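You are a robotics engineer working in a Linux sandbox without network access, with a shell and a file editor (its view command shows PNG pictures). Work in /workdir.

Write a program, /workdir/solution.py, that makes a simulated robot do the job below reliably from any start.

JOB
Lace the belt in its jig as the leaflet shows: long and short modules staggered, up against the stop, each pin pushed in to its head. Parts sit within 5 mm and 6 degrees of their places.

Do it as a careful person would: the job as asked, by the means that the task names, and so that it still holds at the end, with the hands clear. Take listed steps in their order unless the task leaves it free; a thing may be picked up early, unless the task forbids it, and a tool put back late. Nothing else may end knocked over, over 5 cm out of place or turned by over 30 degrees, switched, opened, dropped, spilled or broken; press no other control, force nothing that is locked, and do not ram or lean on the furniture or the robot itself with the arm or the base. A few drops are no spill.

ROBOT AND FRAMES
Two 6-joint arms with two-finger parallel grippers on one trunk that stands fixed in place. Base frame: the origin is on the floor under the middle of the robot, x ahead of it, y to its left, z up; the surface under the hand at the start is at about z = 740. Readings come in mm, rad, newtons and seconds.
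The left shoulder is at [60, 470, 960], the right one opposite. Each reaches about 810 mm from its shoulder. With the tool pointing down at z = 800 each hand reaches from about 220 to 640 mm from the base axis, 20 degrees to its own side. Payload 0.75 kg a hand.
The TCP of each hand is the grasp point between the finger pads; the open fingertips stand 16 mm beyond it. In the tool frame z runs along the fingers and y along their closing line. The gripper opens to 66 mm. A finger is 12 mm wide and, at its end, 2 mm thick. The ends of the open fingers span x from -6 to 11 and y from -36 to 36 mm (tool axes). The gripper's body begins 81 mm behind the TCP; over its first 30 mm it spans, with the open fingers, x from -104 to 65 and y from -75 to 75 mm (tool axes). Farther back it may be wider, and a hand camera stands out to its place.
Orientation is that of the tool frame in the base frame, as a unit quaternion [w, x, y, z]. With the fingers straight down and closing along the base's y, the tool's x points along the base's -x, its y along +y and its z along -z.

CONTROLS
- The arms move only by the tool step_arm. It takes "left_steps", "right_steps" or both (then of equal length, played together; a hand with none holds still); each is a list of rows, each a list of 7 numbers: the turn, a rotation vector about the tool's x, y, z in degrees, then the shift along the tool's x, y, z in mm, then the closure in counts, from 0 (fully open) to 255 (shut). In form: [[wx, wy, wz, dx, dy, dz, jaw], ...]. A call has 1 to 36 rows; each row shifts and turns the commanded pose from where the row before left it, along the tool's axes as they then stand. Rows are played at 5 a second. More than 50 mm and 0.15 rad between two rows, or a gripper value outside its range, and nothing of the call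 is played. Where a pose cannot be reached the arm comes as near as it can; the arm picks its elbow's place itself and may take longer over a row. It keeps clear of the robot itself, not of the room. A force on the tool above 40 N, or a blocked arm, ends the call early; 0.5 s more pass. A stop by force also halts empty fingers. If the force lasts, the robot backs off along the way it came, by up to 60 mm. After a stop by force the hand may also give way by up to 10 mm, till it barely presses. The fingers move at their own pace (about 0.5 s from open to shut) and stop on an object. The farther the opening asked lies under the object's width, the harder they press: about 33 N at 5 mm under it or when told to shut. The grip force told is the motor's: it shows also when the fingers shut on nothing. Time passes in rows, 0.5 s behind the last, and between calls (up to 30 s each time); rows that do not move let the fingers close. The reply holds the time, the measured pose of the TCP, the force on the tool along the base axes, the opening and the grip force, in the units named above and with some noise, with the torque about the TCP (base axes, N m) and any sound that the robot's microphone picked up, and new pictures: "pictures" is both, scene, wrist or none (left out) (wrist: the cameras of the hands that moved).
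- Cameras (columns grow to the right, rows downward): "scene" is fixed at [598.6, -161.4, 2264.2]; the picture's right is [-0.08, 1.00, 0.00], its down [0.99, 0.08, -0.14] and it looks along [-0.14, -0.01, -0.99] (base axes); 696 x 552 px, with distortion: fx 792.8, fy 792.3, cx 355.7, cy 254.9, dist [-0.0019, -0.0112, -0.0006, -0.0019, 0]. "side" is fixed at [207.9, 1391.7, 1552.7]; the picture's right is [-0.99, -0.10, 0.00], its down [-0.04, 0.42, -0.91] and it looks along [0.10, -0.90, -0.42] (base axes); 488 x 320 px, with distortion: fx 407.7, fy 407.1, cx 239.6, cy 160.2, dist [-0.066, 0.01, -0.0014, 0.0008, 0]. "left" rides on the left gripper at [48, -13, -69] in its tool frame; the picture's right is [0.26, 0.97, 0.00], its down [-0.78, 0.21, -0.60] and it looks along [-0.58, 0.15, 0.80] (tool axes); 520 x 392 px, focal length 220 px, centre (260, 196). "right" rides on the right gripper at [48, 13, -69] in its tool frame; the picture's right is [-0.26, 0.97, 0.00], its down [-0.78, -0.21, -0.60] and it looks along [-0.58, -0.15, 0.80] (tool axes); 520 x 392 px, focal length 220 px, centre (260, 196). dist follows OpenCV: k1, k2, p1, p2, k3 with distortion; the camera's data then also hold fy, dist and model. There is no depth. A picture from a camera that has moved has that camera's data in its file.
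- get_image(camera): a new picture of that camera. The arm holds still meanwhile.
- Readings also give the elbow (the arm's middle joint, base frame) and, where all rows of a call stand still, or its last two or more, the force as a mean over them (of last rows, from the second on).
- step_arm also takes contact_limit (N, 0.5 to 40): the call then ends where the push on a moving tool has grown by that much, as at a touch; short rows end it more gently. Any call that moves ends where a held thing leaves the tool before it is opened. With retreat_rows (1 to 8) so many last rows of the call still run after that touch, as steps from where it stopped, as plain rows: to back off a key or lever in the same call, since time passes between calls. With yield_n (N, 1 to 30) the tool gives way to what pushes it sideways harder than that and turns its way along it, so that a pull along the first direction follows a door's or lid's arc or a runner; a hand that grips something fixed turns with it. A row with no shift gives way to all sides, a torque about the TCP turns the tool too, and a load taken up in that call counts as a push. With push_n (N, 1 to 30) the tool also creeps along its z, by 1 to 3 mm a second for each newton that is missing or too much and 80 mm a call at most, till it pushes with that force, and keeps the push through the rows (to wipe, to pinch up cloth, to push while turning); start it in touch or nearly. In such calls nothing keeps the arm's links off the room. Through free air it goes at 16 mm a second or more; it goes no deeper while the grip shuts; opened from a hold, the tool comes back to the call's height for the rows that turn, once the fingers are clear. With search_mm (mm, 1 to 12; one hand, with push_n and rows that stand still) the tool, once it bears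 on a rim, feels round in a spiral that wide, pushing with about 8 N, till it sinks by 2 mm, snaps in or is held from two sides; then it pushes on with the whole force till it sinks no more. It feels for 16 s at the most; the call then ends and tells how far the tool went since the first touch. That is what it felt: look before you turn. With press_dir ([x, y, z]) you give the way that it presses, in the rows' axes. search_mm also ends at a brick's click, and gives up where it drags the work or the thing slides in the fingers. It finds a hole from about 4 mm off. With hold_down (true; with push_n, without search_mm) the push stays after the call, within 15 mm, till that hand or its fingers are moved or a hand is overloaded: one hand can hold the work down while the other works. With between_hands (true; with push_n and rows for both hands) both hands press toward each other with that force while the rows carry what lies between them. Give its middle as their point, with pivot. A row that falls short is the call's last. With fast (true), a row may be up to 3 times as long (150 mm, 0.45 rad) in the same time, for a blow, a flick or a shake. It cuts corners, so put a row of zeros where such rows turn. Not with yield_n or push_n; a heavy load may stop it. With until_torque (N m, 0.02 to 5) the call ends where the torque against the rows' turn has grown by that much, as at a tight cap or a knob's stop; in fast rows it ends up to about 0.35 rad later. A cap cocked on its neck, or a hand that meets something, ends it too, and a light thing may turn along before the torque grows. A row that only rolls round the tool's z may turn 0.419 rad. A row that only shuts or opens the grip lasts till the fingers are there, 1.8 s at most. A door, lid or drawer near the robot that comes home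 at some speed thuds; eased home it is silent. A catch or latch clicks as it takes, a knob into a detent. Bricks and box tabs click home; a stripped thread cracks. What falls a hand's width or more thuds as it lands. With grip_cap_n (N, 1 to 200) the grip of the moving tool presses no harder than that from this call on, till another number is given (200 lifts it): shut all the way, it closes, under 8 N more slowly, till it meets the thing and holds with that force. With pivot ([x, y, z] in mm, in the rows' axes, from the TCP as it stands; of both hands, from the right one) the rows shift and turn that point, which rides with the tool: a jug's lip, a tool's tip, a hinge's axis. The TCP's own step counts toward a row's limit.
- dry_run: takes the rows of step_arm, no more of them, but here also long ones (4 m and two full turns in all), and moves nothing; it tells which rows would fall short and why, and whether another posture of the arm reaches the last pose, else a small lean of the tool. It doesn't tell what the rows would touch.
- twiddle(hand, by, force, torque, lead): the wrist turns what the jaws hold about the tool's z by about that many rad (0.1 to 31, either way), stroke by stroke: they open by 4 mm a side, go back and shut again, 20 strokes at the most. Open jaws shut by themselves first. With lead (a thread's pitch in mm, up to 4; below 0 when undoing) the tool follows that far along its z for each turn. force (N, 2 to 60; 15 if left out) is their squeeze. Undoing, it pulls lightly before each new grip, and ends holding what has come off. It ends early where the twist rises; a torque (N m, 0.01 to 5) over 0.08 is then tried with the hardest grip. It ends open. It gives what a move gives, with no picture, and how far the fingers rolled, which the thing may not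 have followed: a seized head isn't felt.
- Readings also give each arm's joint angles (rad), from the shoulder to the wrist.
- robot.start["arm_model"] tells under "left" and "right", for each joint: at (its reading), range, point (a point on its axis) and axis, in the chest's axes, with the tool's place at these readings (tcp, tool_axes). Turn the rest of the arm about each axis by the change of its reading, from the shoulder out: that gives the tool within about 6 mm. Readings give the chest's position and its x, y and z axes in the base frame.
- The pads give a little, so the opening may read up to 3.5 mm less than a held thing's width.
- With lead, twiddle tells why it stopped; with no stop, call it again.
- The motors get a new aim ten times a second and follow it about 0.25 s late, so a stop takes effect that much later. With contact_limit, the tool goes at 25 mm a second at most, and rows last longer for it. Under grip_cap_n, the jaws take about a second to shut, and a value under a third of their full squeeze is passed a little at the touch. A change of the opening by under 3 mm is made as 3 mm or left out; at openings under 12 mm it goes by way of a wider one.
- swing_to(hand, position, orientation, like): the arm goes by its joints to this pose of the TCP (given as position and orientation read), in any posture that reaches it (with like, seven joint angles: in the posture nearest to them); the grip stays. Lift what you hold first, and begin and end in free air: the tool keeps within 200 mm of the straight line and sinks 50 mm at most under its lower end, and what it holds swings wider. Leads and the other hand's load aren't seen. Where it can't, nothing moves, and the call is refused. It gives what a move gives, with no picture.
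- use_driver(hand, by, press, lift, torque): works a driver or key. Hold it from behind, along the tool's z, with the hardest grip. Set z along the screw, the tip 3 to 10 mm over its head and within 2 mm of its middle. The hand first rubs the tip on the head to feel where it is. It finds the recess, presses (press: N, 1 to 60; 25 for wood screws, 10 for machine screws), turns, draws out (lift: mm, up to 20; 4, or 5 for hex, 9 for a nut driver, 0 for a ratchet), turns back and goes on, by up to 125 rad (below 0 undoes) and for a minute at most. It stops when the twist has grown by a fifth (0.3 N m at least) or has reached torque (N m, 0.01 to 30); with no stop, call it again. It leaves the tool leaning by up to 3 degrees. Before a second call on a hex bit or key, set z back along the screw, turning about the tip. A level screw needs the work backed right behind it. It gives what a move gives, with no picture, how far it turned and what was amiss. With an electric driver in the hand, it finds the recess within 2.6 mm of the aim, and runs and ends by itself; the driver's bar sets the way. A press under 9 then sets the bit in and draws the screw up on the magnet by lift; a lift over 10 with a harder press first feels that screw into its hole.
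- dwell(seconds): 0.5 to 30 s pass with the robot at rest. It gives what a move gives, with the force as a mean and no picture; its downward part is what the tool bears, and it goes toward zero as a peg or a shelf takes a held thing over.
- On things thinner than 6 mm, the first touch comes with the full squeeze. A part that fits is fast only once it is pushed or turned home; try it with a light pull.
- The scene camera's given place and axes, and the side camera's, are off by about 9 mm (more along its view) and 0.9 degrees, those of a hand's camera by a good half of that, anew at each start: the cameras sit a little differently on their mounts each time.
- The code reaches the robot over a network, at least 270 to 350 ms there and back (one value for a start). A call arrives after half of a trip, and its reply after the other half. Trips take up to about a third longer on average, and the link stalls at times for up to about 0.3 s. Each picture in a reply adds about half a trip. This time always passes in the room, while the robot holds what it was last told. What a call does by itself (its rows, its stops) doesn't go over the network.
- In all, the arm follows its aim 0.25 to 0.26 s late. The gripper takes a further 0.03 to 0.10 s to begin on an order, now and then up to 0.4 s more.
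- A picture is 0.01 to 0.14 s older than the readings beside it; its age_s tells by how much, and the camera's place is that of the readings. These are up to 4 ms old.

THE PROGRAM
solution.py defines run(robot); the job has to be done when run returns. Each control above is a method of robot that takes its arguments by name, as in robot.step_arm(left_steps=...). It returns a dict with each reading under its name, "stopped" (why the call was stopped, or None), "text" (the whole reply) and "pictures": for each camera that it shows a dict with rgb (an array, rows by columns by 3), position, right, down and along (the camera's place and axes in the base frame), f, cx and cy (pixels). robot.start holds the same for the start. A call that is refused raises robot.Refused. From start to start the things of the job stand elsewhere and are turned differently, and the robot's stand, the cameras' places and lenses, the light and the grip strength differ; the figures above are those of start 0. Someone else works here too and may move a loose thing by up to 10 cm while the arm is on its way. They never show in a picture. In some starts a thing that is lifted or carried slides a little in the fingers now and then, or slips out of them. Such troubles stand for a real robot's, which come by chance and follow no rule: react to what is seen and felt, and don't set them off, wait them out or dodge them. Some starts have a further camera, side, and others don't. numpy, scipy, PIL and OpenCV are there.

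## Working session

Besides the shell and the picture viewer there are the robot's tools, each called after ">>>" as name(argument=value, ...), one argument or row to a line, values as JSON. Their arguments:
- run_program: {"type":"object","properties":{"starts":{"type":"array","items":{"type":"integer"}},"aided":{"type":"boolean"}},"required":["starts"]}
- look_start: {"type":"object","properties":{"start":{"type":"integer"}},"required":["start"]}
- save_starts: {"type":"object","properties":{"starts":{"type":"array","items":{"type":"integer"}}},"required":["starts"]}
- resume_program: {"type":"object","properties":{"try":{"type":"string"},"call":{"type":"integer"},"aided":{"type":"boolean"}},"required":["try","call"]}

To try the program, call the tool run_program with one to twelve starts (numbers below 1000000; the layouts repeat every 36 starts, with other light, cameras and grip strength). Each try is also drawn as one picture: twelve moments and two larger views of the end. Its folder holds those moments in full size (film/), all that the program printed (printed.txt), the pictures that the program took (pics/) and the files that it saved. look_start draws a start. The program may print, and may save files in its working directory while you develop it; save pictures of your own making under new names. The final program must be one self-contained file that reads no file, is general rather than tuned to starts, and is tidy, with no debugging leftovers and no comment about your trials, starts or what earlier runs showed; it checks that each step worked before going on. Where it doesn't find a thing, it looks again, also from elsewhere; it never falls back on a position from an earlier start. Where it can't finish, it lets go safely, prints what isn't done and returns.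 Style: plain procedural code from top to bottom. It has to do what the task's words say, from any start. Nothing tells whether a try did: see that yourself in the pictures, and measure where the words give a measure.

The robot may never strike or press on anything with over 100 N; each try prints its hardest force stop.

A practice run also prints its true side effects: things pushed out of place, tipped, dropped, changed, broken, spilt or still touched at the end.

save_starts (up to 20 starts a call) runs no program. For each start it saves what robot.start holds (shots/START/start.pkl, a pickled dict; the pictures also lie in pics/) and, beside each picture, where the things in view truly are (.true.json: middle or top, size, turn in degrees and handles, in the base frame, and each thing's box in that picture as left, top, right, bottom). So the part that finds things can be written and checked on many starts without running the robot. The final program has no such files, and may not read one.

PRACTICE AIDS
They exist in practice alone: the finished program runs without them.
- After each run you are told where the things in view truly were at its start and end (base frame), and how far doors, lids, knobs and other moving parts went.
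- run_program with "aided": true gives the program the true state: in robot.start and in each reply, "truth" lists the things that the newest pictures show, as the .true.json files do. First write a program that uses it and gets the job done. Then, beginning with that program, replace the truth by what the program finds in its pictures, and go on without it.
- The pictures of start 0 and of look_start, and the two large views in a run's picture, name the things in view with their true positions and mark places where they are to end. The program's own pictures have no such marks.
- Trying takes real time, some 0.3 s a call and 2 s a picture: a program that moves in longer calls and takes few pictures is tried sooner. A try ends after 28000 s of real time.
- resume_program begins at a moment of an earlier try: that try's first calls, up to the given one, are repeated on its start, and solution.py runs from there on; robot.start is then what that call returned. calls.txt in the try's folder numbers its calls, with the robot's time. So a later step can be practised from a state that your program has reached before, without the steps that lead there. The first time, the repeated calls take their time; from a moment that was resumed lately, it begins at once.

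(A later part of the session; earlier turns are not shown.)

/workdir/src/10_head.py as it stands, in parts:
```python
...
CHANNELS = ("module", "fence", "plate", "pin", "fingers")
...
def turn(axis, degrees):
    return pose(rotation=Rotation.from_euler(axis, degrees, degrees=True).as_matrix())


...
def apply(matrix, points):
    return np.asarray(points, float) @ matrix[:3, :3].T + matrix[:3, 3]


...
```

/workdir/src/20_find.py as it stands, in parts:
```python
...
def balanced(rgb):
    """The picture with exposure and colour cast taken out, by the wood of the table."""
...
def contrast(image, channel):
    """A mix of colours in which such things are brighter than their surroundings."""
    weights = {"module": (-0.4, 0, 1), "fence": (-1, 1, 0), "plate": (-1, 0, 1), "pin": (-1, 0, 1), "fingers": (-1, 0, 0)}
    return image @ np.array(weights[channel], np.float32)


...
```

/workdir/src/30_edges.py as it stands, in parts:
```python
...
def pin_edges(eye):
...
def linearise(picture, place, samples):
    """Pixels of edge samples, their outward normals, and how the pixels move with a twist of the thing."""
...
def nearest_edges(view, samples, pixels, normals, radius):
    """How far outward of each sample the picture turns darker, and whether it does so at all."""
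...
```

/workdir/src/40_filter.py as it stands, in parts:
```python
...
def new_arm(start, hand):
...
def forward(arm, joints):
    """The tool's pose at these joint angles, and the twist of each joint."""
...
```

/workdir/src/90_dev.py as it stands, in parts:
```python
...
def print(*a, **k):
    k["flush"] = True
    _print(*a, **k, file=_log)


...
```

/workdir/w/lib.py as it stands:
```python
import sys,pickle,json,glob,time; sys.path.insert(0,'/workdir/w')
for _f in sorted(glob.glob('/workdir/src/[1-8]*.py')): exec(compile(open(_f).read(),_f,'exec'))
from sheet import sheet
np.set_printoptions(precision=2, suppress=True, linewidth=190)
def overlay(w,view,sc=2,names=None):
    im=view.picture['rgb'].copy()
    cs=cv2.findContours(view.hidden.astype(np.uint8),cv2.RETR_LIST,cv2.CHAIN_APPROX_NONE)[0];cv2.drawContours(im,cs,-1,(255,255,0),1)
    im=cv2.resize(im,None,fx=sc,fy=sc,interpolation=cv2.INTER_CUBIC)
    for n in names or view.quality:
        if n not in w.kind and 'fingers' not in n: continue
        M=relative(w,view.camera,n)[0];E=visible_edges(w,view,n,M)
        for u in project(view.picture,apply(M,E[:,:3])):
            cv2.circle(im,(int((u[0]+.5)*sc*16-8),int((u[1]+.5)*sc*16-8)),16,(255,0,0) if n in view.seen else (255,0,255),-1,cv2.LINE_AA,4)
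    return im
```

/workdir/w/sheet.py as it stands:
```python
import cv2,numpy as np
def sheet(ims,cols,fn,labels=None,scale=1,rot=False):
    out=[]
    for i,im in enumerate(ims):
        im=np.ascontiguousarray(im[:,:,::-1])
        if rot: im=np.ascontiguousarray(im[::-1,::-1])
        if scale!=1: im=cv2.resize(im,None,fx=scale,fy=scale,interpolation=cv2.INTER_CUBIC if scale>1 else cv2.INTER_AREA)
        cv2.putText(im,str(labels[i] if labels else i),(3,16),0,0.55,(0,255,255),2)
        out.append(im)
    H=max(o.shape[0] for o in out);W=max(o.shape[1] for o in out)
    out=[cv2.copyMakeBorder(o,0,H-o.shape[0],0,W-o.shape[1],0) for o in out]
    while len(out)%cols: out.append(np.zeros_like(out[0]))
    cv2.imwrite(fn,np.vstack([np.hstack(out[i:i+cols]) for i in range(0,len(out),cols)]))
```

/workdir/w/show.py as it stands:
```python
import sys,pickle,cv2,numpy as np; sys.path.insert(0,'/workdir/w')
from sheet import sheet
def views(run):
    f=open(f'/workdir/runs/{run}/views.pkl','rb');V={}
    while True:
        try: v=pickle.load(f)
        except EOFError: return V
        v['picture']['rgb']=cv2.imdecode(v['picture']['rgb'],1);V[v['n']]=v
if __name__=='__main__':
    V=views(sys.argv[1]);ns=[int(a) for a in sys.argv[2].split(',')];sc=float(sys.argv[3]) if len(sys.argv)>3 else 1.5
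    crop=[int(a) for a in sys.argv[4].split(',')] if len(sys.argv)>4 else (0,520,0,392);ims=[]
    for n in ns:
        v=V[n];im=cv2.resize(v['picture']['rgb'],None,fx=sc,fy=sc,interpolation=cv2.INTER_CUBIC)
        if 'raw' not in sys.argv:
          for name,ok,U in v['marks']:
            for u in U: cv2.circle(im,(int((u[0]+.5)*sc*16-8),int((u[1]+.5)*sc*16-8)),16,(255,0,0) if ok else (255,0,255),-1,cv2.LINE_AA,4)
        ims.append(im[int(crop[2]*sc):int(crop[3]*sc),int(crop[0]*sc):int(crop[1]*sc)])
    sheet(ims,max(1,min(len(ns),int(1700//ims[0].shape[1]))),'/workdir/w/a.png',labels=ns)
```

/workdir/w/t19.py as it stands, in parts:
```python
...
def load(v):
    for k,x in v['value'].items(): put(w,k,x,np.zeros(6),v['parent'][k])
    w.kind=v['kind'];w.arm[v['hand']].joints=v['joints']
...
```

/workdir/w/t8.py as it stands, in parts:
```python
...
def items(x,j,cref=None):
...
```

View /workdir/w/a.png

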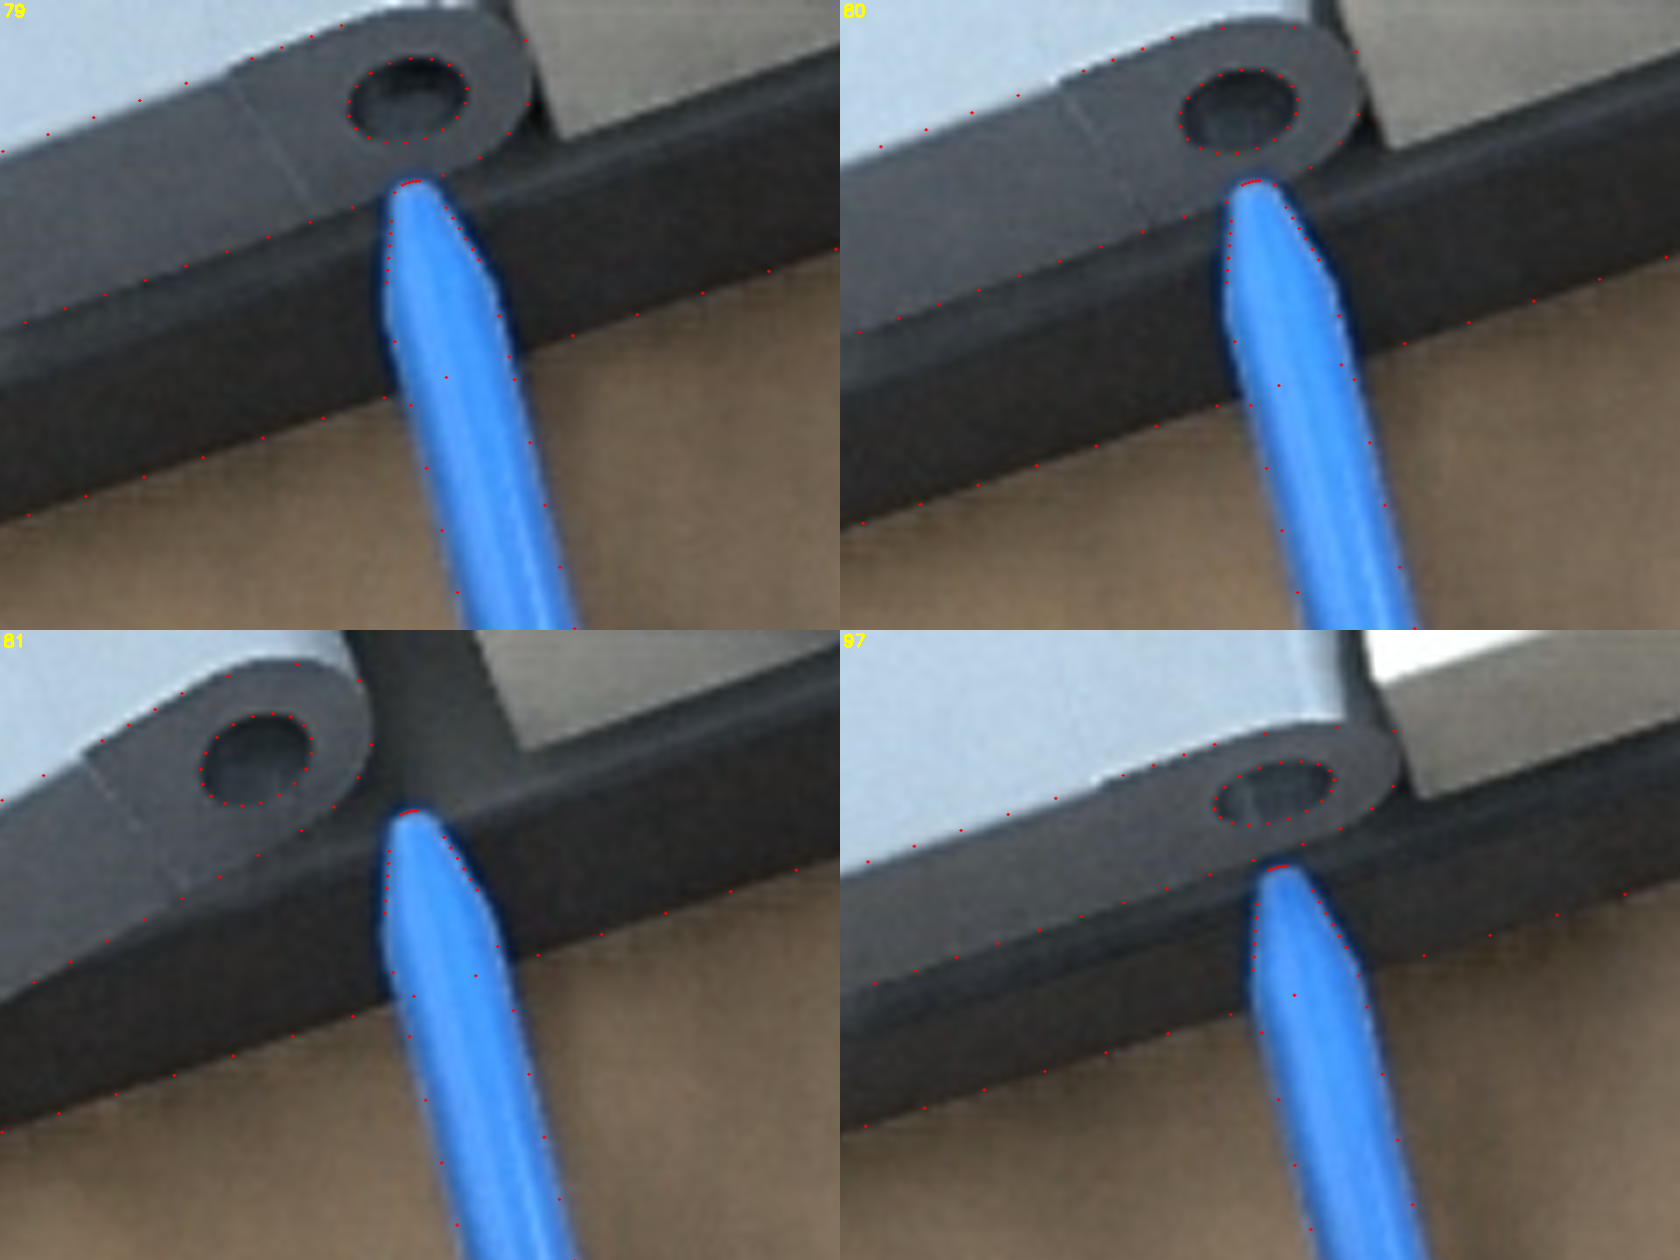

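```bash
cd /workdir && cat > w/p8.py <<'E'
exec(open('/workdir/w/lib.py').read())
from show import views
for run in sys.argv[1:]:
    V=views(run);s=int(run.split('start')[1]);st=pickle.load(open(f'shots/{s%36}/start.pkl','rb'));arm=new_arm(st,'right')
    last=None
    for n,v in V.items():
        held=[k for k,p in v['parent'].items() if p=='right' and v['kind'].get(k)=='pin']
        if not held: last=None;continue
        h=held[0];M=v['value'][h];tool=forward(arm,v['joints']+v['value']['right zero']+v['value']['right bend'])[0]
        P=tool@M;J=v['value']['jig'];pj=inv(J)@P
        T=[t for t in (v['truth'] or []) if 'hinge' in t['name']] if not isinstance(v['truth'],dict) else []
        T=sorted(T,key=lambda t:norm(np.array(t['centre'])-P[:3,3]))[:1]
        if last is None: print(run,h);last=M
        d=inv(last)@M
        print(n,'tip drift',apply(d,(-76,0,0))+(76,0,0),'head drift',apply(d,(76,0,0))-(76,0,0),'mid in jig',pj[:3,3],'tip',apply(pj,(-76,0,0)),[(t['centre'],t['yaw'],t.get('size')) for t in T])
E
python w/p8.py 024_start14 | cut -c1-220; python - <<'E'
import sys; sys.path.insert(0,'/workdir/w')
from show import views
V=views('024_start14');print(V[80]['truth'])
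E
```

```text
024_start14 pin 4
40 tip drift [-0. -0. -0.] head drift [0. 0. 0.] mid in jig [ 417.69 -130.21   45.12] tip [348.02 -99.84  46.09] [([449.0, -617.0, 805.0], -114.0, [152.0, 10.0, 10.0])]
41 tip drift [-0.06 -0.01 -0.09] head drift [-0.06 -0.08  0.12] mid in jig [238.53 -47.31  30.77] tip [162.55 -47.41  28.85] [([532.0, -438.0, 789.0], -90.0, [152.0, 10.0, 10.0])]
42 tip drift [-0.19 -0.03 -0.19] head drift [-0.19 -0.12  0.05] mid in jig [234.46 -43.01   9.76] tip [158.49 -42.91   7.58] [([536.0, -435.0, 768.0], -90.0, [152.0, 10.0, 10.0])]
43 tip drift [-0.29 -0.05 -0.3 ] head drift [-0.29 -0.15  0.  ] mid in jig [230.37 -42.83  10.63] tip [154.46 -42.64   6.95] [([536.0, -430.0, 769.0], -90.0, [152.0, 10.0, 10.0])]
44 tip drift [-0.37 -0.07 -0.5 ] head drift [-0.37 -0.18  0.01] mid in jig [228.93 -43.54   9.01] tip [152.97 -43.47   6.7 ] [([536.0, -429.0, 768.0], -90.0, [152.0, 10.0, 10.0])]
45 tip drift [-0.35 -0.07 -0.52] head drift [-0.35 -0.18  0.02] mid in jig [209.26 -44.52   8.45] tip [133.28 -43.8    6.8 ] [([536.0, -410.0, 767.0], -90.0, [152.0, 10.0, 10.0])]
024_start14 pin 3
76 tip drift [ 0. -0.  0.] head drift [-0.  0. -0.] mid in jig [ 401.99 -164.01   44.88] tip [ 332.09 -134.31   47.87] [([415.0, -601.0, 799.0], -114.0, [152.0, 10.0, 10.0])]
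77 tip drift [-0.11 -0.02  0.06] head drift [-0.11  0.09 -0.49] mid in jig [236.77 -85.12  29.81] tip [160.78 -85.11  28.5 ] [([494.0, -439.0, 782.0], -91.0, [152.0, 10.0, 10.0])]
78 tip drift [-0.2  -0.04  0.09] head drift [-0.2   0.12 -0.97] mid in jig [233.32 -80.42  10.56] tip [157.34 -79.99   8.95] [([499.0, -435.0, 763.0], -91.0, [152.0, 10.0, 10.0])]
79 tip drift [-0.23 -0.05  0.08] head drift [-0.24  0.13 -1.37] mid in jig [228.17 -81.89   9.2 ] tip [152.21 -82.28   6.7 ] [([497.0, -430.0, 762.0], -91.0, [152.0, 10.0, 10.0])]
80 tip drift [-0.25 -0.06  0.07] head drift [-0.26  0.12 -1.76] mid in jig [227.95 -81.37   9.32] tip [151.98 -81.59   6.99] [([498.0, -430.0, 762.0], -91.0, [152.0, 10.0, 10.0])]
81 tip drift [-0.1  -0.11  0.39] head drift [-0.14  0.2  -3.12] mid in jig [230.45 -79.74  10.03] tip [154.47 -80.11   8.62] [([499.0, -433.0, 763.0], -90.0, [152.0, 10.0, 10.0])]
024_start14 pin 3
94 tip drift [0. 0. 0.] head drift [ 0. -0. -0.] mid in jig [230.68 -76.36  30.5 ] tip [154.71 -75.08  29.  ] [([503.0, -431.0, 789.0], -91.0, [152.0, 10.0, 10.0])]
95 tip drift [-0.14  0.   -0.02] head drift [-0.14 -0.06 -0.16] mid in jig [238.06 -81.05  29.99] tip [162.08 -80.95  28.24] [([499.0, -439.0, 788.0], -90.0, [152.0, 10.0, 10.0])]
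96 tip drift [-0.21 -0.01 -0.08] head drift [-0.21 -0.07 -0.27] mid in jig [233.7  -81.32  11.12] tip [157.73 -80.98   9.1 ] [([498.0, -434.0, 769.0], -90.0, [152.0, 10.0, 10.0])]
97 tip drift [-0.26 -0.02 -0.22] head drift [-0.26 -0.1  -0.39] mid in jig [227.92 -82.29  10.31] tip [151.98 -82.31   7.15] [([497.0, -429.0, 769.0], -90.0, [152.0, 10.0, 10.0])]
98 tip drift [-0.26 -0.02 -0.22] head drift [-0.26 -0.1  -0.39] mid in jig [207.77 -80.77   9.49] tip [131.8  -81.01   7.68] [([499.0, -409.0, 768.0], -90.0, [152.0, 10.0, 10.0])]
024_start14 pin 2
135 tip drift [-0. -0. -0.] head drift [0. 0. 0.] mid in jig [ 382.43 -201.88   43.99] tip [ 312.87 -171.29   45.23] [([380.0, -586.0, 805.0], -114.0, [152.0, 10.0, 10.0])]
136 tip drift [-0.08 -0.02 -0.11] head drift [-0.08 -0.1   0.02] mid in jig [ 242.28 -119.32   32.8 ] tip [ 166.32 -119.26   30.24] [([460.0, -443.0, 792.0], -90.0, [152.0, 10.0, 10.0])]
137 tip drift [-0.18 -0.04 -0.18] head drift [-0.18 -0.15 -0.09] mid in jig [ 233.55 -119.24    9.  ] tip [ 157.57 -119.34    7.32] [([460.0, -434.0, 768.0], -90.0, [152.0, 10.0, 10.0])]
138 tip drift [-0.22 -0.05 -0.21] head drift [-0.23 -0.05  1.27] mid in jig [ 230.6  -119.77    9.63] tip [ 154.65 -119.95    6.97] [([460.0, -431.0, 768.0], -90.0, [152.0, 10.0, 10.0])]
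139 tip drift [-0.22 -0.05 -0.21] head drift [-0.23 -0.05  1.27] mid in jig [ 208.97 -120.86    8.65] tip [ 132.98 -120.7     7.06] [([459.0, -410.0, 767.0], -90.0, [152.0, 10.0, 10.0])]
024_start14 pin 1
185 tip drift [ 0. -0.  0.] head drift [0. 0. 0.] mid in jig [ 371.98 -234.99   45.22] tip [ 302.41 -204.4    46.08] [([346.0, -572.0, 806.0], -114.0, [152.0, 10.0, 10.0])]
186 tip drift [-0.13  0.07 -0.1 ] head drift [-0.13 -0.29  0.2 ] mid in jig [ 239.71 -158.55   31.71] tip [ 163.74 -158.31   29.58] [([421.0, -440.0, 790.0], -90.0, [152.0, 10.0, 10.0])]
187 tip drift [-0.25  0.09 -0.24] head drift [-0.25 -0.44  0.24] mid in jig [ 232.32 -155.93   10.22] tip [ 156.34 -155.43    8.43] [([423.0, -432.0, 769.0], -90.0, [152.0, 10.0, 10.0])]
188 tip drift [-0.33  0.1  -0.44] head drift [-0.33 -0.55  0.31] mid in jig [ 227.34 -155.77    9.89] tip [ 151.38 -155.77    7.51] [([423.0, -428.0, 768.0], -90.0, [152.0, 10.0, 10.0])]
189 tip drift [-0.33  0.1  -0.44] head drift [-0.33 -0.55  0.3 ] mid in jig [ 207.34 -155.93    8.52] tip [ 131.36 -155.62    6.97] [([424.0, -408.0, 767.0], -90.0, [152.0, 10.0, 10.0])]
[{'name': 'long belt module', 'centre': [347.0, 152.0, 747.0], 'size': [99.0, 52.0, 14.0], 'yaw': -80.0, 'tilt': 0, 'foot_top_z': [740.0, 754.0]}, {'name': 'short belt module', 'centre': [517.0, -224.0, 765.0], 'size': [49.0, 52.0, 14.0], 'yaw': 90.0, 'tilt': 0, 'foot_top_z': [758.0, 772.0]}, {'name': 'long belt module', 'centre': [554.0, -249.0, 765.0], 'size': [99.0, 52.0, 14.0], 'yaw': 90.0, 'tilt': 0, 'foot_top_z': [758.0, 772.0]}, {'name': 'short belt module', 'centre': [511.0, 136.0, 747.0], 'size': [49.0, 52.0, 14.0], 'yaw': -102.0, 'tilt': 0, 'foot_top_z': [740.0, 754.0]}, {'name': 'hinge pin', 'centre': [345.0, -571.0, 759.0], 'size': [152.0, 10.0, 10.0], 'yaw':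 -114.0, 'tilt': 15, 'foot_top_z': [753.0, 765.0]}, {'name': 'long belt module', 'centre': [479.0, -249.0, 765.0], 'size': [99.0, 52.0, 14.0], 'yaw': -90.0, 'tilt': 0, 'foot_top_z': [758.0, 772.0]}, {'name': 'short belt module', 'centre': [554.0, -324.0, 765.0], 'size': [49.0, 52.0, 14.0], 'yaw': -90.0, 'tilt': 0, 'foot_top_z': [758.0, 772.0]}, {'name': 'hinge pin', 'centre': [380.0, -586.0, 759.0], 'size': [152.0, 10.0, 10.0], 'yaw': -114.0, 'tilt': 15, 'foot_top_z': [753.0, 765.0]}, {'name': 'long belt module', 'centre': [648.0, 61.0, 747.0], 'size': [99.0, 52.0, 14.0], 'yaw': 29.0, 'tilt': 0, 'foot_top_z': [740.0, 754.0]}, {'name': 'short belt module', 'centre': [540.0, 56.0, 747.0], 'size': [49.0, 52.0, 14.0], 'yaw': -96.0, 'tilt': 0, 'foot_top_z': [740.0, 754.0]}, {'name': 'hinge pin', 'centre': [498.0, -430.0, 762.0], 'size': [152.0, 10.0, 10.0], 'yaw': -91.0, 'tilt': 15, 'foot_top_z': [749.0, 775.0]}, {'name': 'long belt module', 'centre': [517.0, -299.0, 765.0], 'size': [99.0, 52.0, 14.0], 'yaw': -90.0, 'tilt': 0, 'foot_top_z': [758.0, 772.0]}, {'name': 'short belt module', 'centre': [479.0, -324.0, 765.0], 'size': [49.0, 52.0, 14.0], 'yaw': -90.0, 'tilt': 0, 'foot_top_z': [758.0, 772.0]}, {'name': 'hinge pin', 'centre': [536.0, -276.0, 764.0], 'size': [152.0, 10.0, 10.0], 'yaw': -90.0, 'tilt': 15, 'foot_top_z': [758.0, 771.0]}, {'name': 'pin rest', 'centre': [398.0, -591.0, 750.0], 'size': [110.0, 150.0, 20.0], 'yaw': -114.0, 'tilt': 0, 'foot_top_z': [740.0, 760.0]}, {'name': 'belt leaflet', 'centre': [820.0, -345.0, 873.0], 'size': [420.0, 193.0, 265.0], 'yaw': -92.0, 'tilt': 0, 'foot_top_z': [740.0, 1005.0]}]
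```

```bash
cd /workdir && python w/show.py 024_start14 76,80,44,97,138,188 1.6 60,420,0,392
```

```text
(no output)
```

View /workdir/w/a.png

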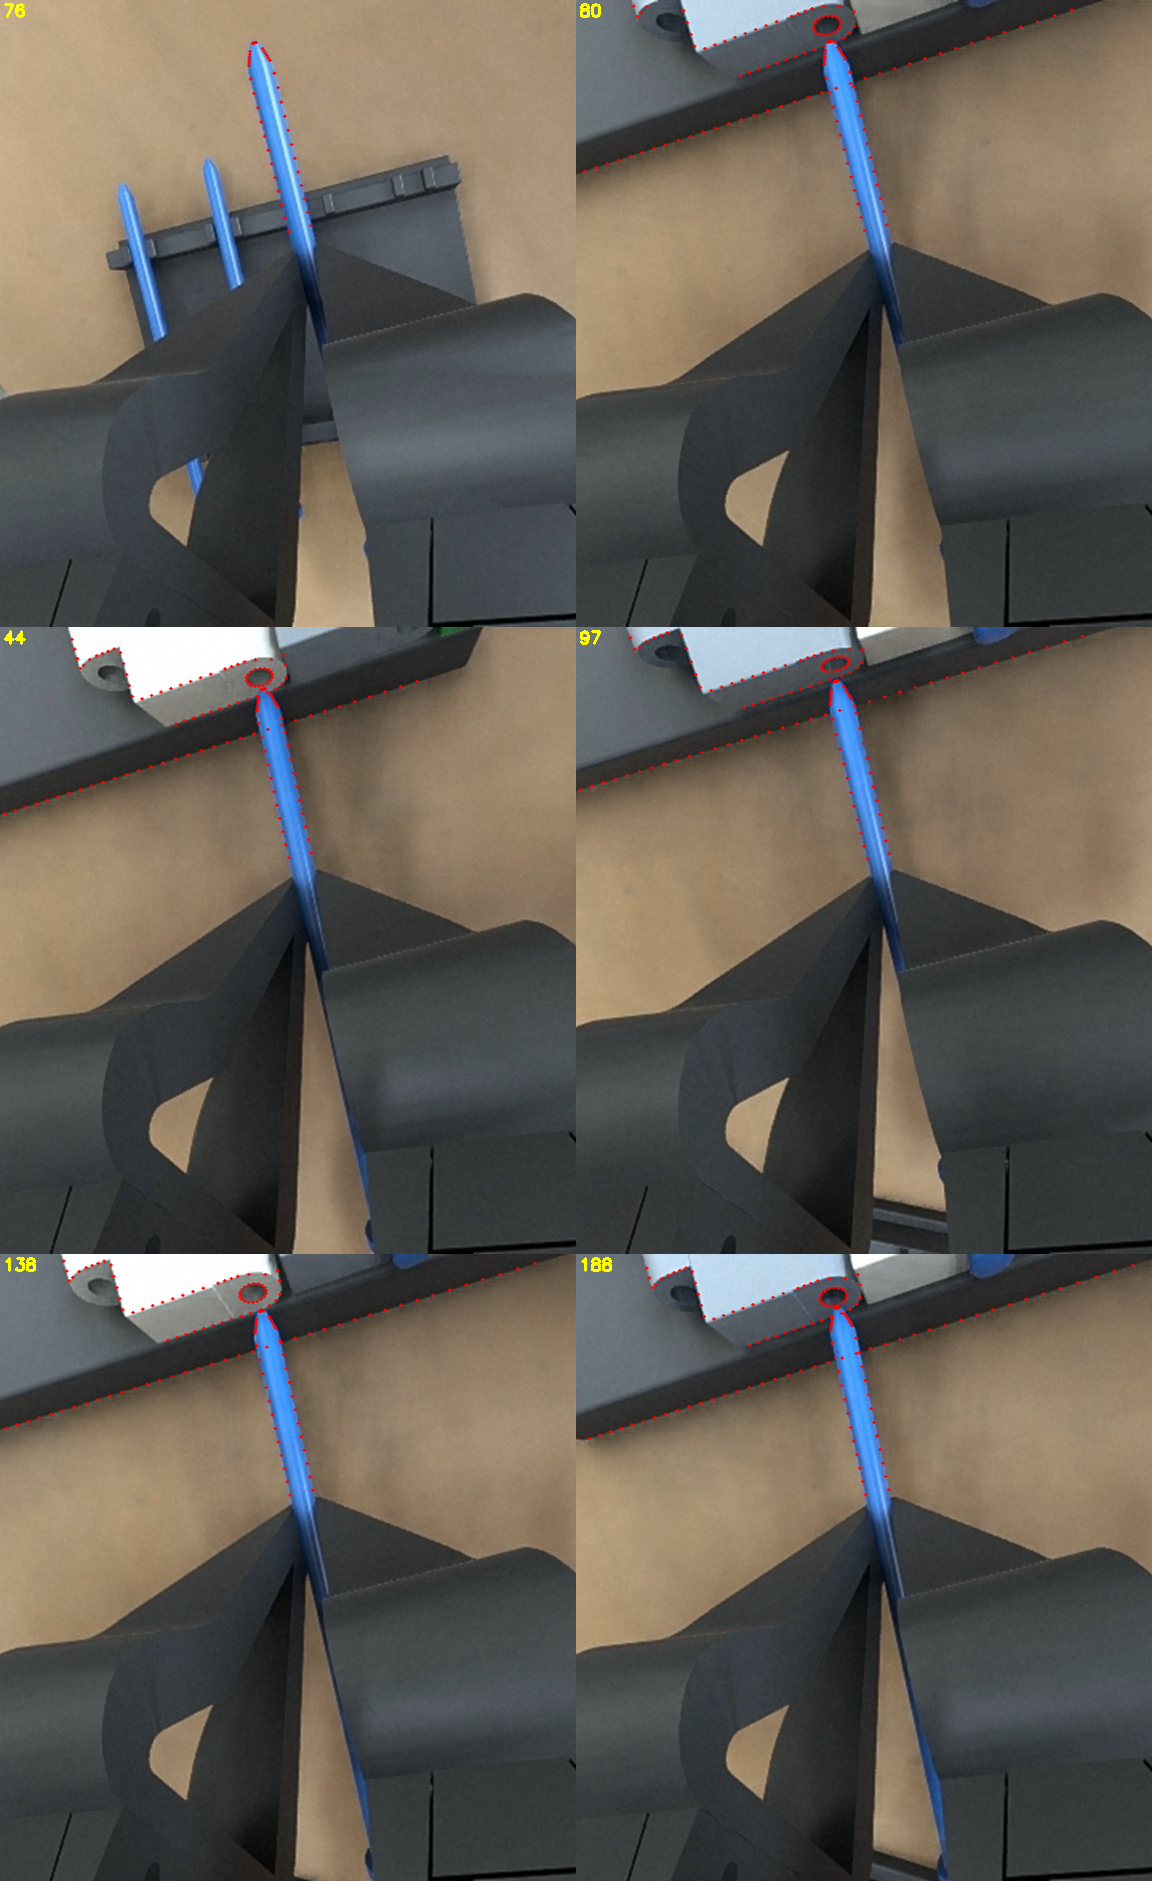

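```bash
cd /workdir && cat > w/p9.py <<'E'
exec(open('/workdir/w/lib.py').read())
from show import views
for run in sys.argv[1:]:
    V=views(run);s=int(run.split('start')[1]);st=pickle.load(open(f'shots/{s%36}/start.pkl','rb'));arm=new_arm(st,'right')
    last=None;mount=V[max(V)]['value']['right camera']
    for n,v in V.items():
        held=[k for k,p in v['parent'].items() if p=='right' and v['kind'].get(k)=='pin']
        if not held: last=None;continue
        h=held[0];M=v['value'][h];tool=forward(arm,v['joints']+v['value']['right zero']+v['value']['right bend'])[0]
        P=tool@M;J=v['value']['jig'];pj=inv(J)@P
        if apply(pj,(-76,0,0))[0]<149 and abs(pj[2,3]-8)<6: continue
        T=[t for t in (v['truth'] or []) if 'hinge' in t['name']]
        t=sorted(T,key=lambda t:norm(np.array(t['centre'])-P[:3,3]))[0]
        if last is None: print(run,h,'in hand y at tip/head',apply(M,[(-76,0,0),(76,0,0)])[:,1]);last=M
        # pin exactly in the plane of the pads
        a=np.arctan2(last[1,0],np.hypot(last[0,0],last[2,0]));M0=last@turn('z',-np.degrees(a)*np.sign(last[1,1]));M0[1,3]=0
        image=balanced(v['picture']['rgb']);view=SimpleNamespace(picture=v['picture'],channels=np.stack([contrast(image,c) for c in CHANNELS]))
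        place=inv(mount)@M0;S=pin_edges(inv(place)[:3,3]);px,nr,mo=linearise(v['picture'],place,S)
        off,found=nearest_edges(view,S,px,nr,3.0)
        L,R=off[0:40],off[46:86];x=S[0:40,0];use=x<-31
        c=np.polyfit(x[use]+76,(R-L)[use]/2,1);wd=np.polyfit(x[use]+76,(R+L)[use]/2,1)
        sens=(np.einsum('ni,ni->n',nr,mo[:,:,2])[46:86]-np.einsum('ni,ni->n',nr,mo[:,:,2])[0:40])[use]/2
        res=np.std((R-L)[use]/2-np.polyval(c,x[use]+76))
        print(f"  {n} centre px tip {c[1]:+.2f} root {np.polyval(c,45):+.2f} (res {res:.2f}, px/mm {sens[0]:.2f} {sens[-1]:.2f}) width tip {wd[1]:+.2f} root {np.polyval(wd,45):+.2f} end {np.median(off[-6:]):+.2f} | true z-est {t['centre'][2]-758-(inv(J)@tool@last)[2,3]:+.1f} span {t['foot_top_z'][1]-t['foot_top_z'][0]} est slope {np.degrees(np.arcsin((inv(J)@tool@last)[2,0])):+.1f}")
E
python w/p9.py 024_start14 024_start8 024_start33 024_start65 | cut -c1-200
```

```text
024_start14 pin 4 in hand y at tip/head [ 0.17 -0.12]
  40 centre px tip -0.54 root -0.66 (res 0.13, px/mm 0.39 0.37) width tip -0.48 root +0.21 end -0.89 | true z-est +1.9 span 12.0 est slope -0.7
  41 centre px tip -0.71 root -0.02 (res 0.13, px/mm 0.39 0.37) width tip -0.34 root -0.28 end -0.91 | true z-est +0.2 span 18.0 est slope +1.4
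  42 centre px tip -0.69 root +0.01 (res 0.12, px/mm 0.39 0.37) width tip -0.36 root -0.26 end +0.11 | true z-est +0.2 span 19.0 est slope +1.5
  43 centre px tip -0.67 root +0.03 (res 0.12, px/mm 0.39 0.37) width tip -0.38 root -0.31 end -0.01 | true z-est +0.2 span 22.0 est slope +2.7
  44 centre px tip -0.74 root +0.06 (res 0.12, px/mm 0.39 0.37) width tip -0.39 root -0.26 end -0.95 | true z-est +0.7 span 19.0 est slope +1.5
024_start14 pin 3 in hand y at tip/head [-0.53  1.53]
  76 centre px tip +1.60 root -1.09 (res 0.15, px/mm 0.39 0.37) width tip +0.08 root +0.08 end +0.16 | true z-est -3.9 span 38.0 est slope -2.3
  77 centre px tip +1.42 root -0.47 (res 0.08, px/mm 0.39 0.37) width tip +0.37 root -0.29 end -0.07 | true z-est -6.0 span 29.0 est slope +1.2
  78 centre px tip +1.38 root -0.38 (res 0.09, px/mm 0.39 0.37) width tip +0.32 root -0.34 end +0.72 | true z-est -6.0 span 28.0 est slope +1.6
  79 centre px tip +1.51 root -0.39 (res 0.11, px/mm 0.39 0.37) width tip +0.27 root -0.37 end -0.02 | true z-est -5.8 span 26.0 est slope +2.4
  80 centre px tip +1.52 root -0.40 (res 0.12, px/mm 0.39 0.37) width tip +0.21 root -0.31 end +0.23 | true z-est -6.2 span 26.0 est slope +2.4
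  81 centre px tip +1.61 root -0.38 (res 0.11, px/mm 0.39 0.37) width tip +0.23 root -0.36 end +0.20 | true z-est -6.4 span 26.0 est slope +2.4
024_start14 pin 3 in hand y at tip/head [ 0.45 -1.  ]
  94 centre px tip -1.29 root -0.04 (res 0.06, px/mm 0.36 0.33) width tip +0.17 root +0.01 end -0.07 | true z-est +0.5 span 15.0 est slope +1.1
  95 centre px tip -1.31 root -0.02 (res 0.05, px/mm 0.36 0.33) width tip +0.04 root -0.02 end +0.45 | true z-est -0.1 span 15.0 est slope +1.4
  96 centre px tip -1.34 root +0.07 (res 0.06, px/mm 0.36 0.33) width tip -0.06 root -0.03 end -0.06 | true z-est -0.3 span 16.0 est slope +1.6
  97 centre px tip -1.37 root +0.00 (res 0.08, px/mm 0.36 0.33) width tip -0.10 root +0.02 end +0.56 | true z-est +0.4 span 18.0 est slope +2.4
024_start14 pin 2 in hand y at tip/head [ 0.1  -0.08]
  135 centre px tip -0.14 root -0.30 (res 0.18, px/mm 0.38 0.37) width tip -0.17 root +0.12 end -0.20 | true z-est +3.0 span 12.0 est slope -0.9
  136 centre px tip -0.28 root +0.18 (res 0.18, px/mm 0.38 0.37) width tip +0.03 root -0.19 end -0.11 | true z-est +1.2 span 19.0 est slope +1.9
  137 centre px tip -0.09 root +0.15 (res 0.14, px/mm 0.38 0.37) width tip -0.18 root -0.16 end -0.64 | true z-est +0.9 span 16.0 est slope +1.2
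  138 centre px tip -0.22 root +0.20 (res 0.20, px/mm 0.38 0.37) width tip -0.11 root -0.16 end +0.61 | true z-est +0.9 span 17.0 est slope +1.4
024_start14 pin 1 in hand y at tip/head [ 0.25 -0.26]
  185 centre px tip -0.23 root -0.62 (res 0.14, px/mm 0.43 0.42) width tip -0.29 root +0.06 end -0.03 | true z-est +2.8 span 14.0 est slope -0.6
  186 centre px tip -1.21 root +0.08 (res 0.13, px/mm 0.43 0.42) width tip -0.02 root -0.12 end +0.12 | true z-est +0.3 span 20.0 est slope +1.5
  187 centre px tip -1.40 root +0.15 (res 0.20, px/mm 0.43 0.42) width tip -0.03 root -0.19 end +0.15 | true z-est +0.8 span 19.0 est slope +1.2
  188 centre px tip -1.47 root +0.05 (res 0.15, px/mm 0.43 0.42) width tip +0.06 root -0.15 end -0.03 | true z-est +0.0 span 21.0 est slope +1.5
024_start8 pin 4 in hand y at tip/head [ 0.08 -0.25]
  40 centre px tip -0.33 root +0.10 (res 0.11, px/mm 0.46 0.44) width tip -0.53 root +0.07 end -0.35 | true z-est +0.2 span 12.0 est slope -0.3
  41 centre px tip -0.15 root -0.09 (res 0.05, px/mm 0.46 0.44) width tip -0.14 root -0.26 end -1.05 | true z-est +0.1 span 16.0 est slope +0.6
  42 centre px tip -0.18 root -0.10 (res 0.06, px/mm 0.46 0.44) width tip -0.24 root -0.28 end +0.01 | true z-est -0.6 span 19.0 est slope +1.3
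  43 centre px tip -0.20 root -0.10 (res 0.09, px/mm 0.46 0.44) width tip -0.23 root -0.28 end -0.75 | true z-est +0.3 span 19.0 est slope +1.4
024_start8 pin 3 in hand y at tip/head [-0.01 -0.17]
  68 centre px tip -0.15 root +0.31 (res 0.08, px/mm 0.47 0.45) width tip -0.58 root +0.08 end -0.57 | true z-est -0.2 span 13.0 est slope +0.2
  69 centre px tip +0.14 root -0.08 (res 0.11, px/mm 0.47 0.45) width tip -0.31 root -0.10 end -0.69 | true z-est -1.4 span 17.0 est slope +0.8
  70 centre px tip -0.10 root +0.03 (res 0.08, px/mm 0.47 0.45) width tip -0.39 root -0.12 end -0.01 | true z-est -1.0 span 18.0 est slope +1.6
  71 centre px tip -0.03 root +0.07 (res 0.09, px/mm 0.47 0.45) width tip -0.38 root -0.08 end -0.08 | true z-est -0.7 span 19.0 est slope +1.9
  72 centre px tip -0.03 root +0.07 (res 0.08, px/mm 0.47 0.45) width tip -0.39 root -0.13 end +0.34 | true z-est -0.9 span 18.0 est slope +1.7
  73 centre px tip +0.08 root +0.05 (res 0.15, px/mm 0.47 0.45) width tip -0.32 root -0.11 end -0.83 | true z-est -1.1 span 19.0 est slope +2.1
  74 centre px tip -0.00 root +0.06 (res 0.09, px/mm 0.47 0.45) width tip -0.36 root -0.13 end +0.76 | true z-est -0.7 span 18.0 est slope +1.6
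  75 centre px tip +0.09 root +0.06 (res 0.10, px/mm 0.47 0.45) width tip -0.38 root -0.07 end -0.41 | true z-est -0.9 span 16.0 est slope +1.0
024_start8 pin 2 in hand y at tip/head [ 0.23 -0.45]
  100 centre px tip -0.58 root +0.14 (res 0.04, px/mm 0.51 0.49) width tip -0.58 root -0.08 end -0.06 | true z-est +0.3 span 13.0 est slope -0.1
  101 centre px tip -0.15 root +0.05 (res 0.14, px/mm 0.51 0.49) width tip -0.16 root -0.34 end +0.02 | true z-est -4.2 span 16.0 est slope +0.9
  102 centre px tip -0.11 root +0.08 (res 0.10, px/mm 0.51 0.49) width tip -0.20 root -0.31 end -0.08 | true z-est -2.7 span 18.0 est slope +1.4
  103 centre px tip -0.06 root +0.15 (res 0.12, px/mm 0.51 0.49) width tip -0.13 root -0.38 end -0.76 | true z-est -0.8 span 18.0 est slope +1.2
  104 centre px tip -0.04 root +0.01 (res 0.09, px/mm 0.51 0.49) width tip -0.23 root -0.23 end -0.34 | true z-est -0.2 span 17.0 est slope +0.8
024_start8 pin 1 in hand y at tip/head [-0.01 -0.14]
  142 centre px tip -0.06 root +0.49 (res 0.07, px/mm 0.47 0.45) width tip -0.55 root -0.16 end -0.37 | true z-est +1.0 span 13.0 est slope -0.1
  143 centre px tip +0.35 root +0.23 (res 0.14, px/mm 0.47 0.45) width tip -0.13 root -0.28 end -0.30 | true z-est -0.6 span 16.0 est slope +1.2
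  144 centre px tip +0.08 root +0.37 (res 0.10, px/mm 0.47 0.45) width tip -0.39 root -0.29 end +0.53 | true z-est -1.1 span 16.0 est slope +1.5
  145 centre px tip +0.41 root +0.36 (res 0.10, px/mm 0.47 0.45) width tip -0.06 root -0.43 end -0.38 | true z-est -0.4 span 16.0 est slope +1.5
024_start33 pin 3 in hand y at tip/head [-0.06 -0.02]
  52 centre px tip -0.11 root +0.05 (res 0.08, px/mm 0.43 0.41) width tip -0.55 root -0.28 end -0.39 | true z-est -0.2 span 13.0 est slope +1.4
  53 centre px tip +0.03 root +0.13 (res 0.08, px/mm 0.43 0.41) width tip +0.04 root -0.44 end -0.83 | true z-est -0.8 span 14.0 est slope +0.4
  54 centre px tip -0.20 root +0.17 (res 0.07, px/mm 0.43 0.41) width tip -0.21 root -0.41 end +0.48 | true z-est -0.5 span 17.0 est slope +1.4
  55 centre px tip -0.03 root +0.12 (res 0.05, px/mm 0.43 0.41) width tip -0.05 root -0.43 end -0.52 | true z-est -0.4 span 16.0 est slope +1.3
024_start33 pin 2 in hand y at tip/head [-0.03  0.  ]
  93 centre px tip -0.04 root +0.01 (res 0.08, px/mm 0.44 0.42) width tip -0.39 root -0.40 end -0.73 | true z-est -1.4 span 14.0 est slope +1.4
  94 centre px tip +0.20 root -0.00 (res 0.05, px/mm 0.44 0.42) width tip +0.12 root -0.45 end -0.72 | true z-est -1.2 span 15.0 est slope +0.6
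  95 centre px tip +0.01 root +0.10 (res 0.05, px/mm 0.44 0.42) width tip +0.04 root -0.47 end -0.02 | true z-est -0.9 span 16.0 est slope +1.3
  96 centre px tip +0.09 root +0.03 (res 0.10, px/mm 0.44 0.42) width tip +0.06 root -0.46 end -0.20 | true z-est -0.4 span 17.0 est slope +1.7
024_start33 pin 1 in hand y at tip/head [-0.13  0.26]
  134 centre px tip +0.37 root -0.18 (res 0.13, px/mm 0.45 0.43) width tip -0.68 root -0.15 end -0.30 | true z-est -1.8 span 13.0 est slope +1.4
  135 centre px tip +0.14 root -0.14 (res 0.18, px/mm 0.45 0.43) width tip +0.05 root -0.16 end -0.62 | true z-est -1.3 span 14.0 est slope +0.7
  136 centre px tip +0.01 root -0.03 (res 0.13, px/mm 0.45 0.43) width tip -0.18 root -0.04 end -0.08 | true z-est -1.0 span 16.0 est slope +1.4
  137 centre px tip +0.11 root -0.11 (res 0.17, px/mm 0.45 0.43) width tip -0.04 root -0.13 end -0.48 | true z-est -0.7 span 16.0 est slope +1.6
024_start33 pin 4 in hand y at tip/head [ 0.04 -0.19]
  175 centre px tip +0.09 root -0.04 (res 0.16, px/mm 0.44 0.42) width tip -0.51 root -0.07 end -0.09 | true z-est -0.8 span 14.0 est slope +1.0
  176 centre px tip +0.31 root +0.07 (res 0.13, px/mm 0.44 0.42) width tip +0.27 root -0.04 end -0.02 | true z-est +0.1 span 15.0 est slope +1.0
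  177 centre px tip +0.31 root +0.11 (res 0.10, px/mm 0.44 0.42) width tip +0.06 root -0.02 end +0.09 | true z-est -0.2 span 16.0 est slope +1.6
  178 centre px tip +0.36 root +0.07 (res 0.12, px/mm 0.44 0.42) width tip +0.19 root -0.05 end -0.03 | true z-est -0.4 span 16.0 est slope +1.6
024_start65 pin 3 in hand y at tip/head [-0.09  0.15]
  41 centre px tip +0.05 root -0.09 (res 0.09, px/mm 0.34 0.33) width tip -0.34 root -0.28 end -0.53 | true z-est +1.1 span 13.0 est slope -0.2
  42 centre px tip -0.19 root +0.01 (res 0.09, px/mm 0.34 0.33) width tip -0.23 root -0.20 end -0.21 | true z-est +0.3 span 17.0 est slope +1.6
  43 centre px tip -0.11 root -0.00 (res 0.07, px/mm 0.34 0.33) width tip -0.30 root -0.17 end +0.36 | true z-est +0.0 span 16.0 est slope +1.5
  44 centre px tip -0.02 root -0.04 (res 0.08, px/mm 0.34 0.33) width tip -0.43 root -0.14 end -0.46 | true z-est +0.2 span 17.0 est slope +1.8
024_start65 pin 2 in hand y at tip/head [-0.07  0.13]
  69 centre px tip +0.09 root -0.19 (res 0.09, px/mm 0.35 0.34) width tip -0.20 root -0.24 end -0.18 | true z-est +0.4 span 14.0 est slope -0.1
  70 centre px tip +0.03 root -0.02 (res 0.09, px/mm 0.35 0.34) width tip -0.05 root -0.18 end -0.02 | true z-est +0.5 span 15.0 est slope +1.2
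  71 centre px tip +0.09 root -0.07 (res 0.11, px/mm 0.35 0.34) width tip -0.04 root -0.22 end -0.17 | true z-est -0.5 span 16.0 est slope +1.5
  72 centre px tip +0.18 root -0.07 (res 0.13, px/mm 0.35 0.34) width tip +0.02 root -0.24 end -0.30 | true z-est -0.7 span 17.0 est slope +1.9
024_start65 pin 4 in hand y at tip/head [0.01 0.04]
  106 centre px tip +0.12 root -0.37 (res 0.14, px/mm 0.34 0.33) width tip -0.24 root -0.14 end -0.36 | true z-est +0.2 span 13.0 est slope +0.3
  107 centre px tip -0.29 root -0.02 (res 0.07, px/mm 0.34 0.33) width tip +0.04 root -0.13 end -0.37 | true z-est +0.4 span 16.0 est slope +1.2
  108 centre px tip -0.16 root -0.01 (res 0.07, px/mm 0.34 0.33) width tip -0.09 root -0.12 end -0.41 | true z-est +0.5 span 17.0 est slope +1.5
  109 centre px tip -0.25 root +0.02 (res 0.09, px/mm 0.34 0.33) width tip -0.17 root -0.09 end -0.42 | true z-est -0.3 span 18.0 est slope +1.9
024_start65 pin 1 in hand y at tip/head [-0.06  0.07]
  146 centre px tip +0.26 root -0.18 (res 0.11, px/mm 0.35 0.33) width tip -0.31 root -0.10 end -0.21 | true z-est +0.5 span 13.0 est slope +0.3
  147 centre px tip -0.13 root +0.24 (res 0.12, px/mm 0.35 0.33) width tip -0.02 root -0.06 end -0.34 | true z-est +0.6 span 16.0 est slope +1.2
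  148 centre px tip -0.07 root +0.24 (res 0.07, px/mm 0.35 0.33) width tip -0.14 root -0.08 end -0.46 | true z-est +0.6 span 17.0 est slope +1.5
  149 centre px tip -0.12 root +0.22 (res 0.10, px/mm 0.35 0.33) width tip -0.05 root -0.06 end -0.52 | true z-est +0.7 span 17.0 est slope +1.6
```

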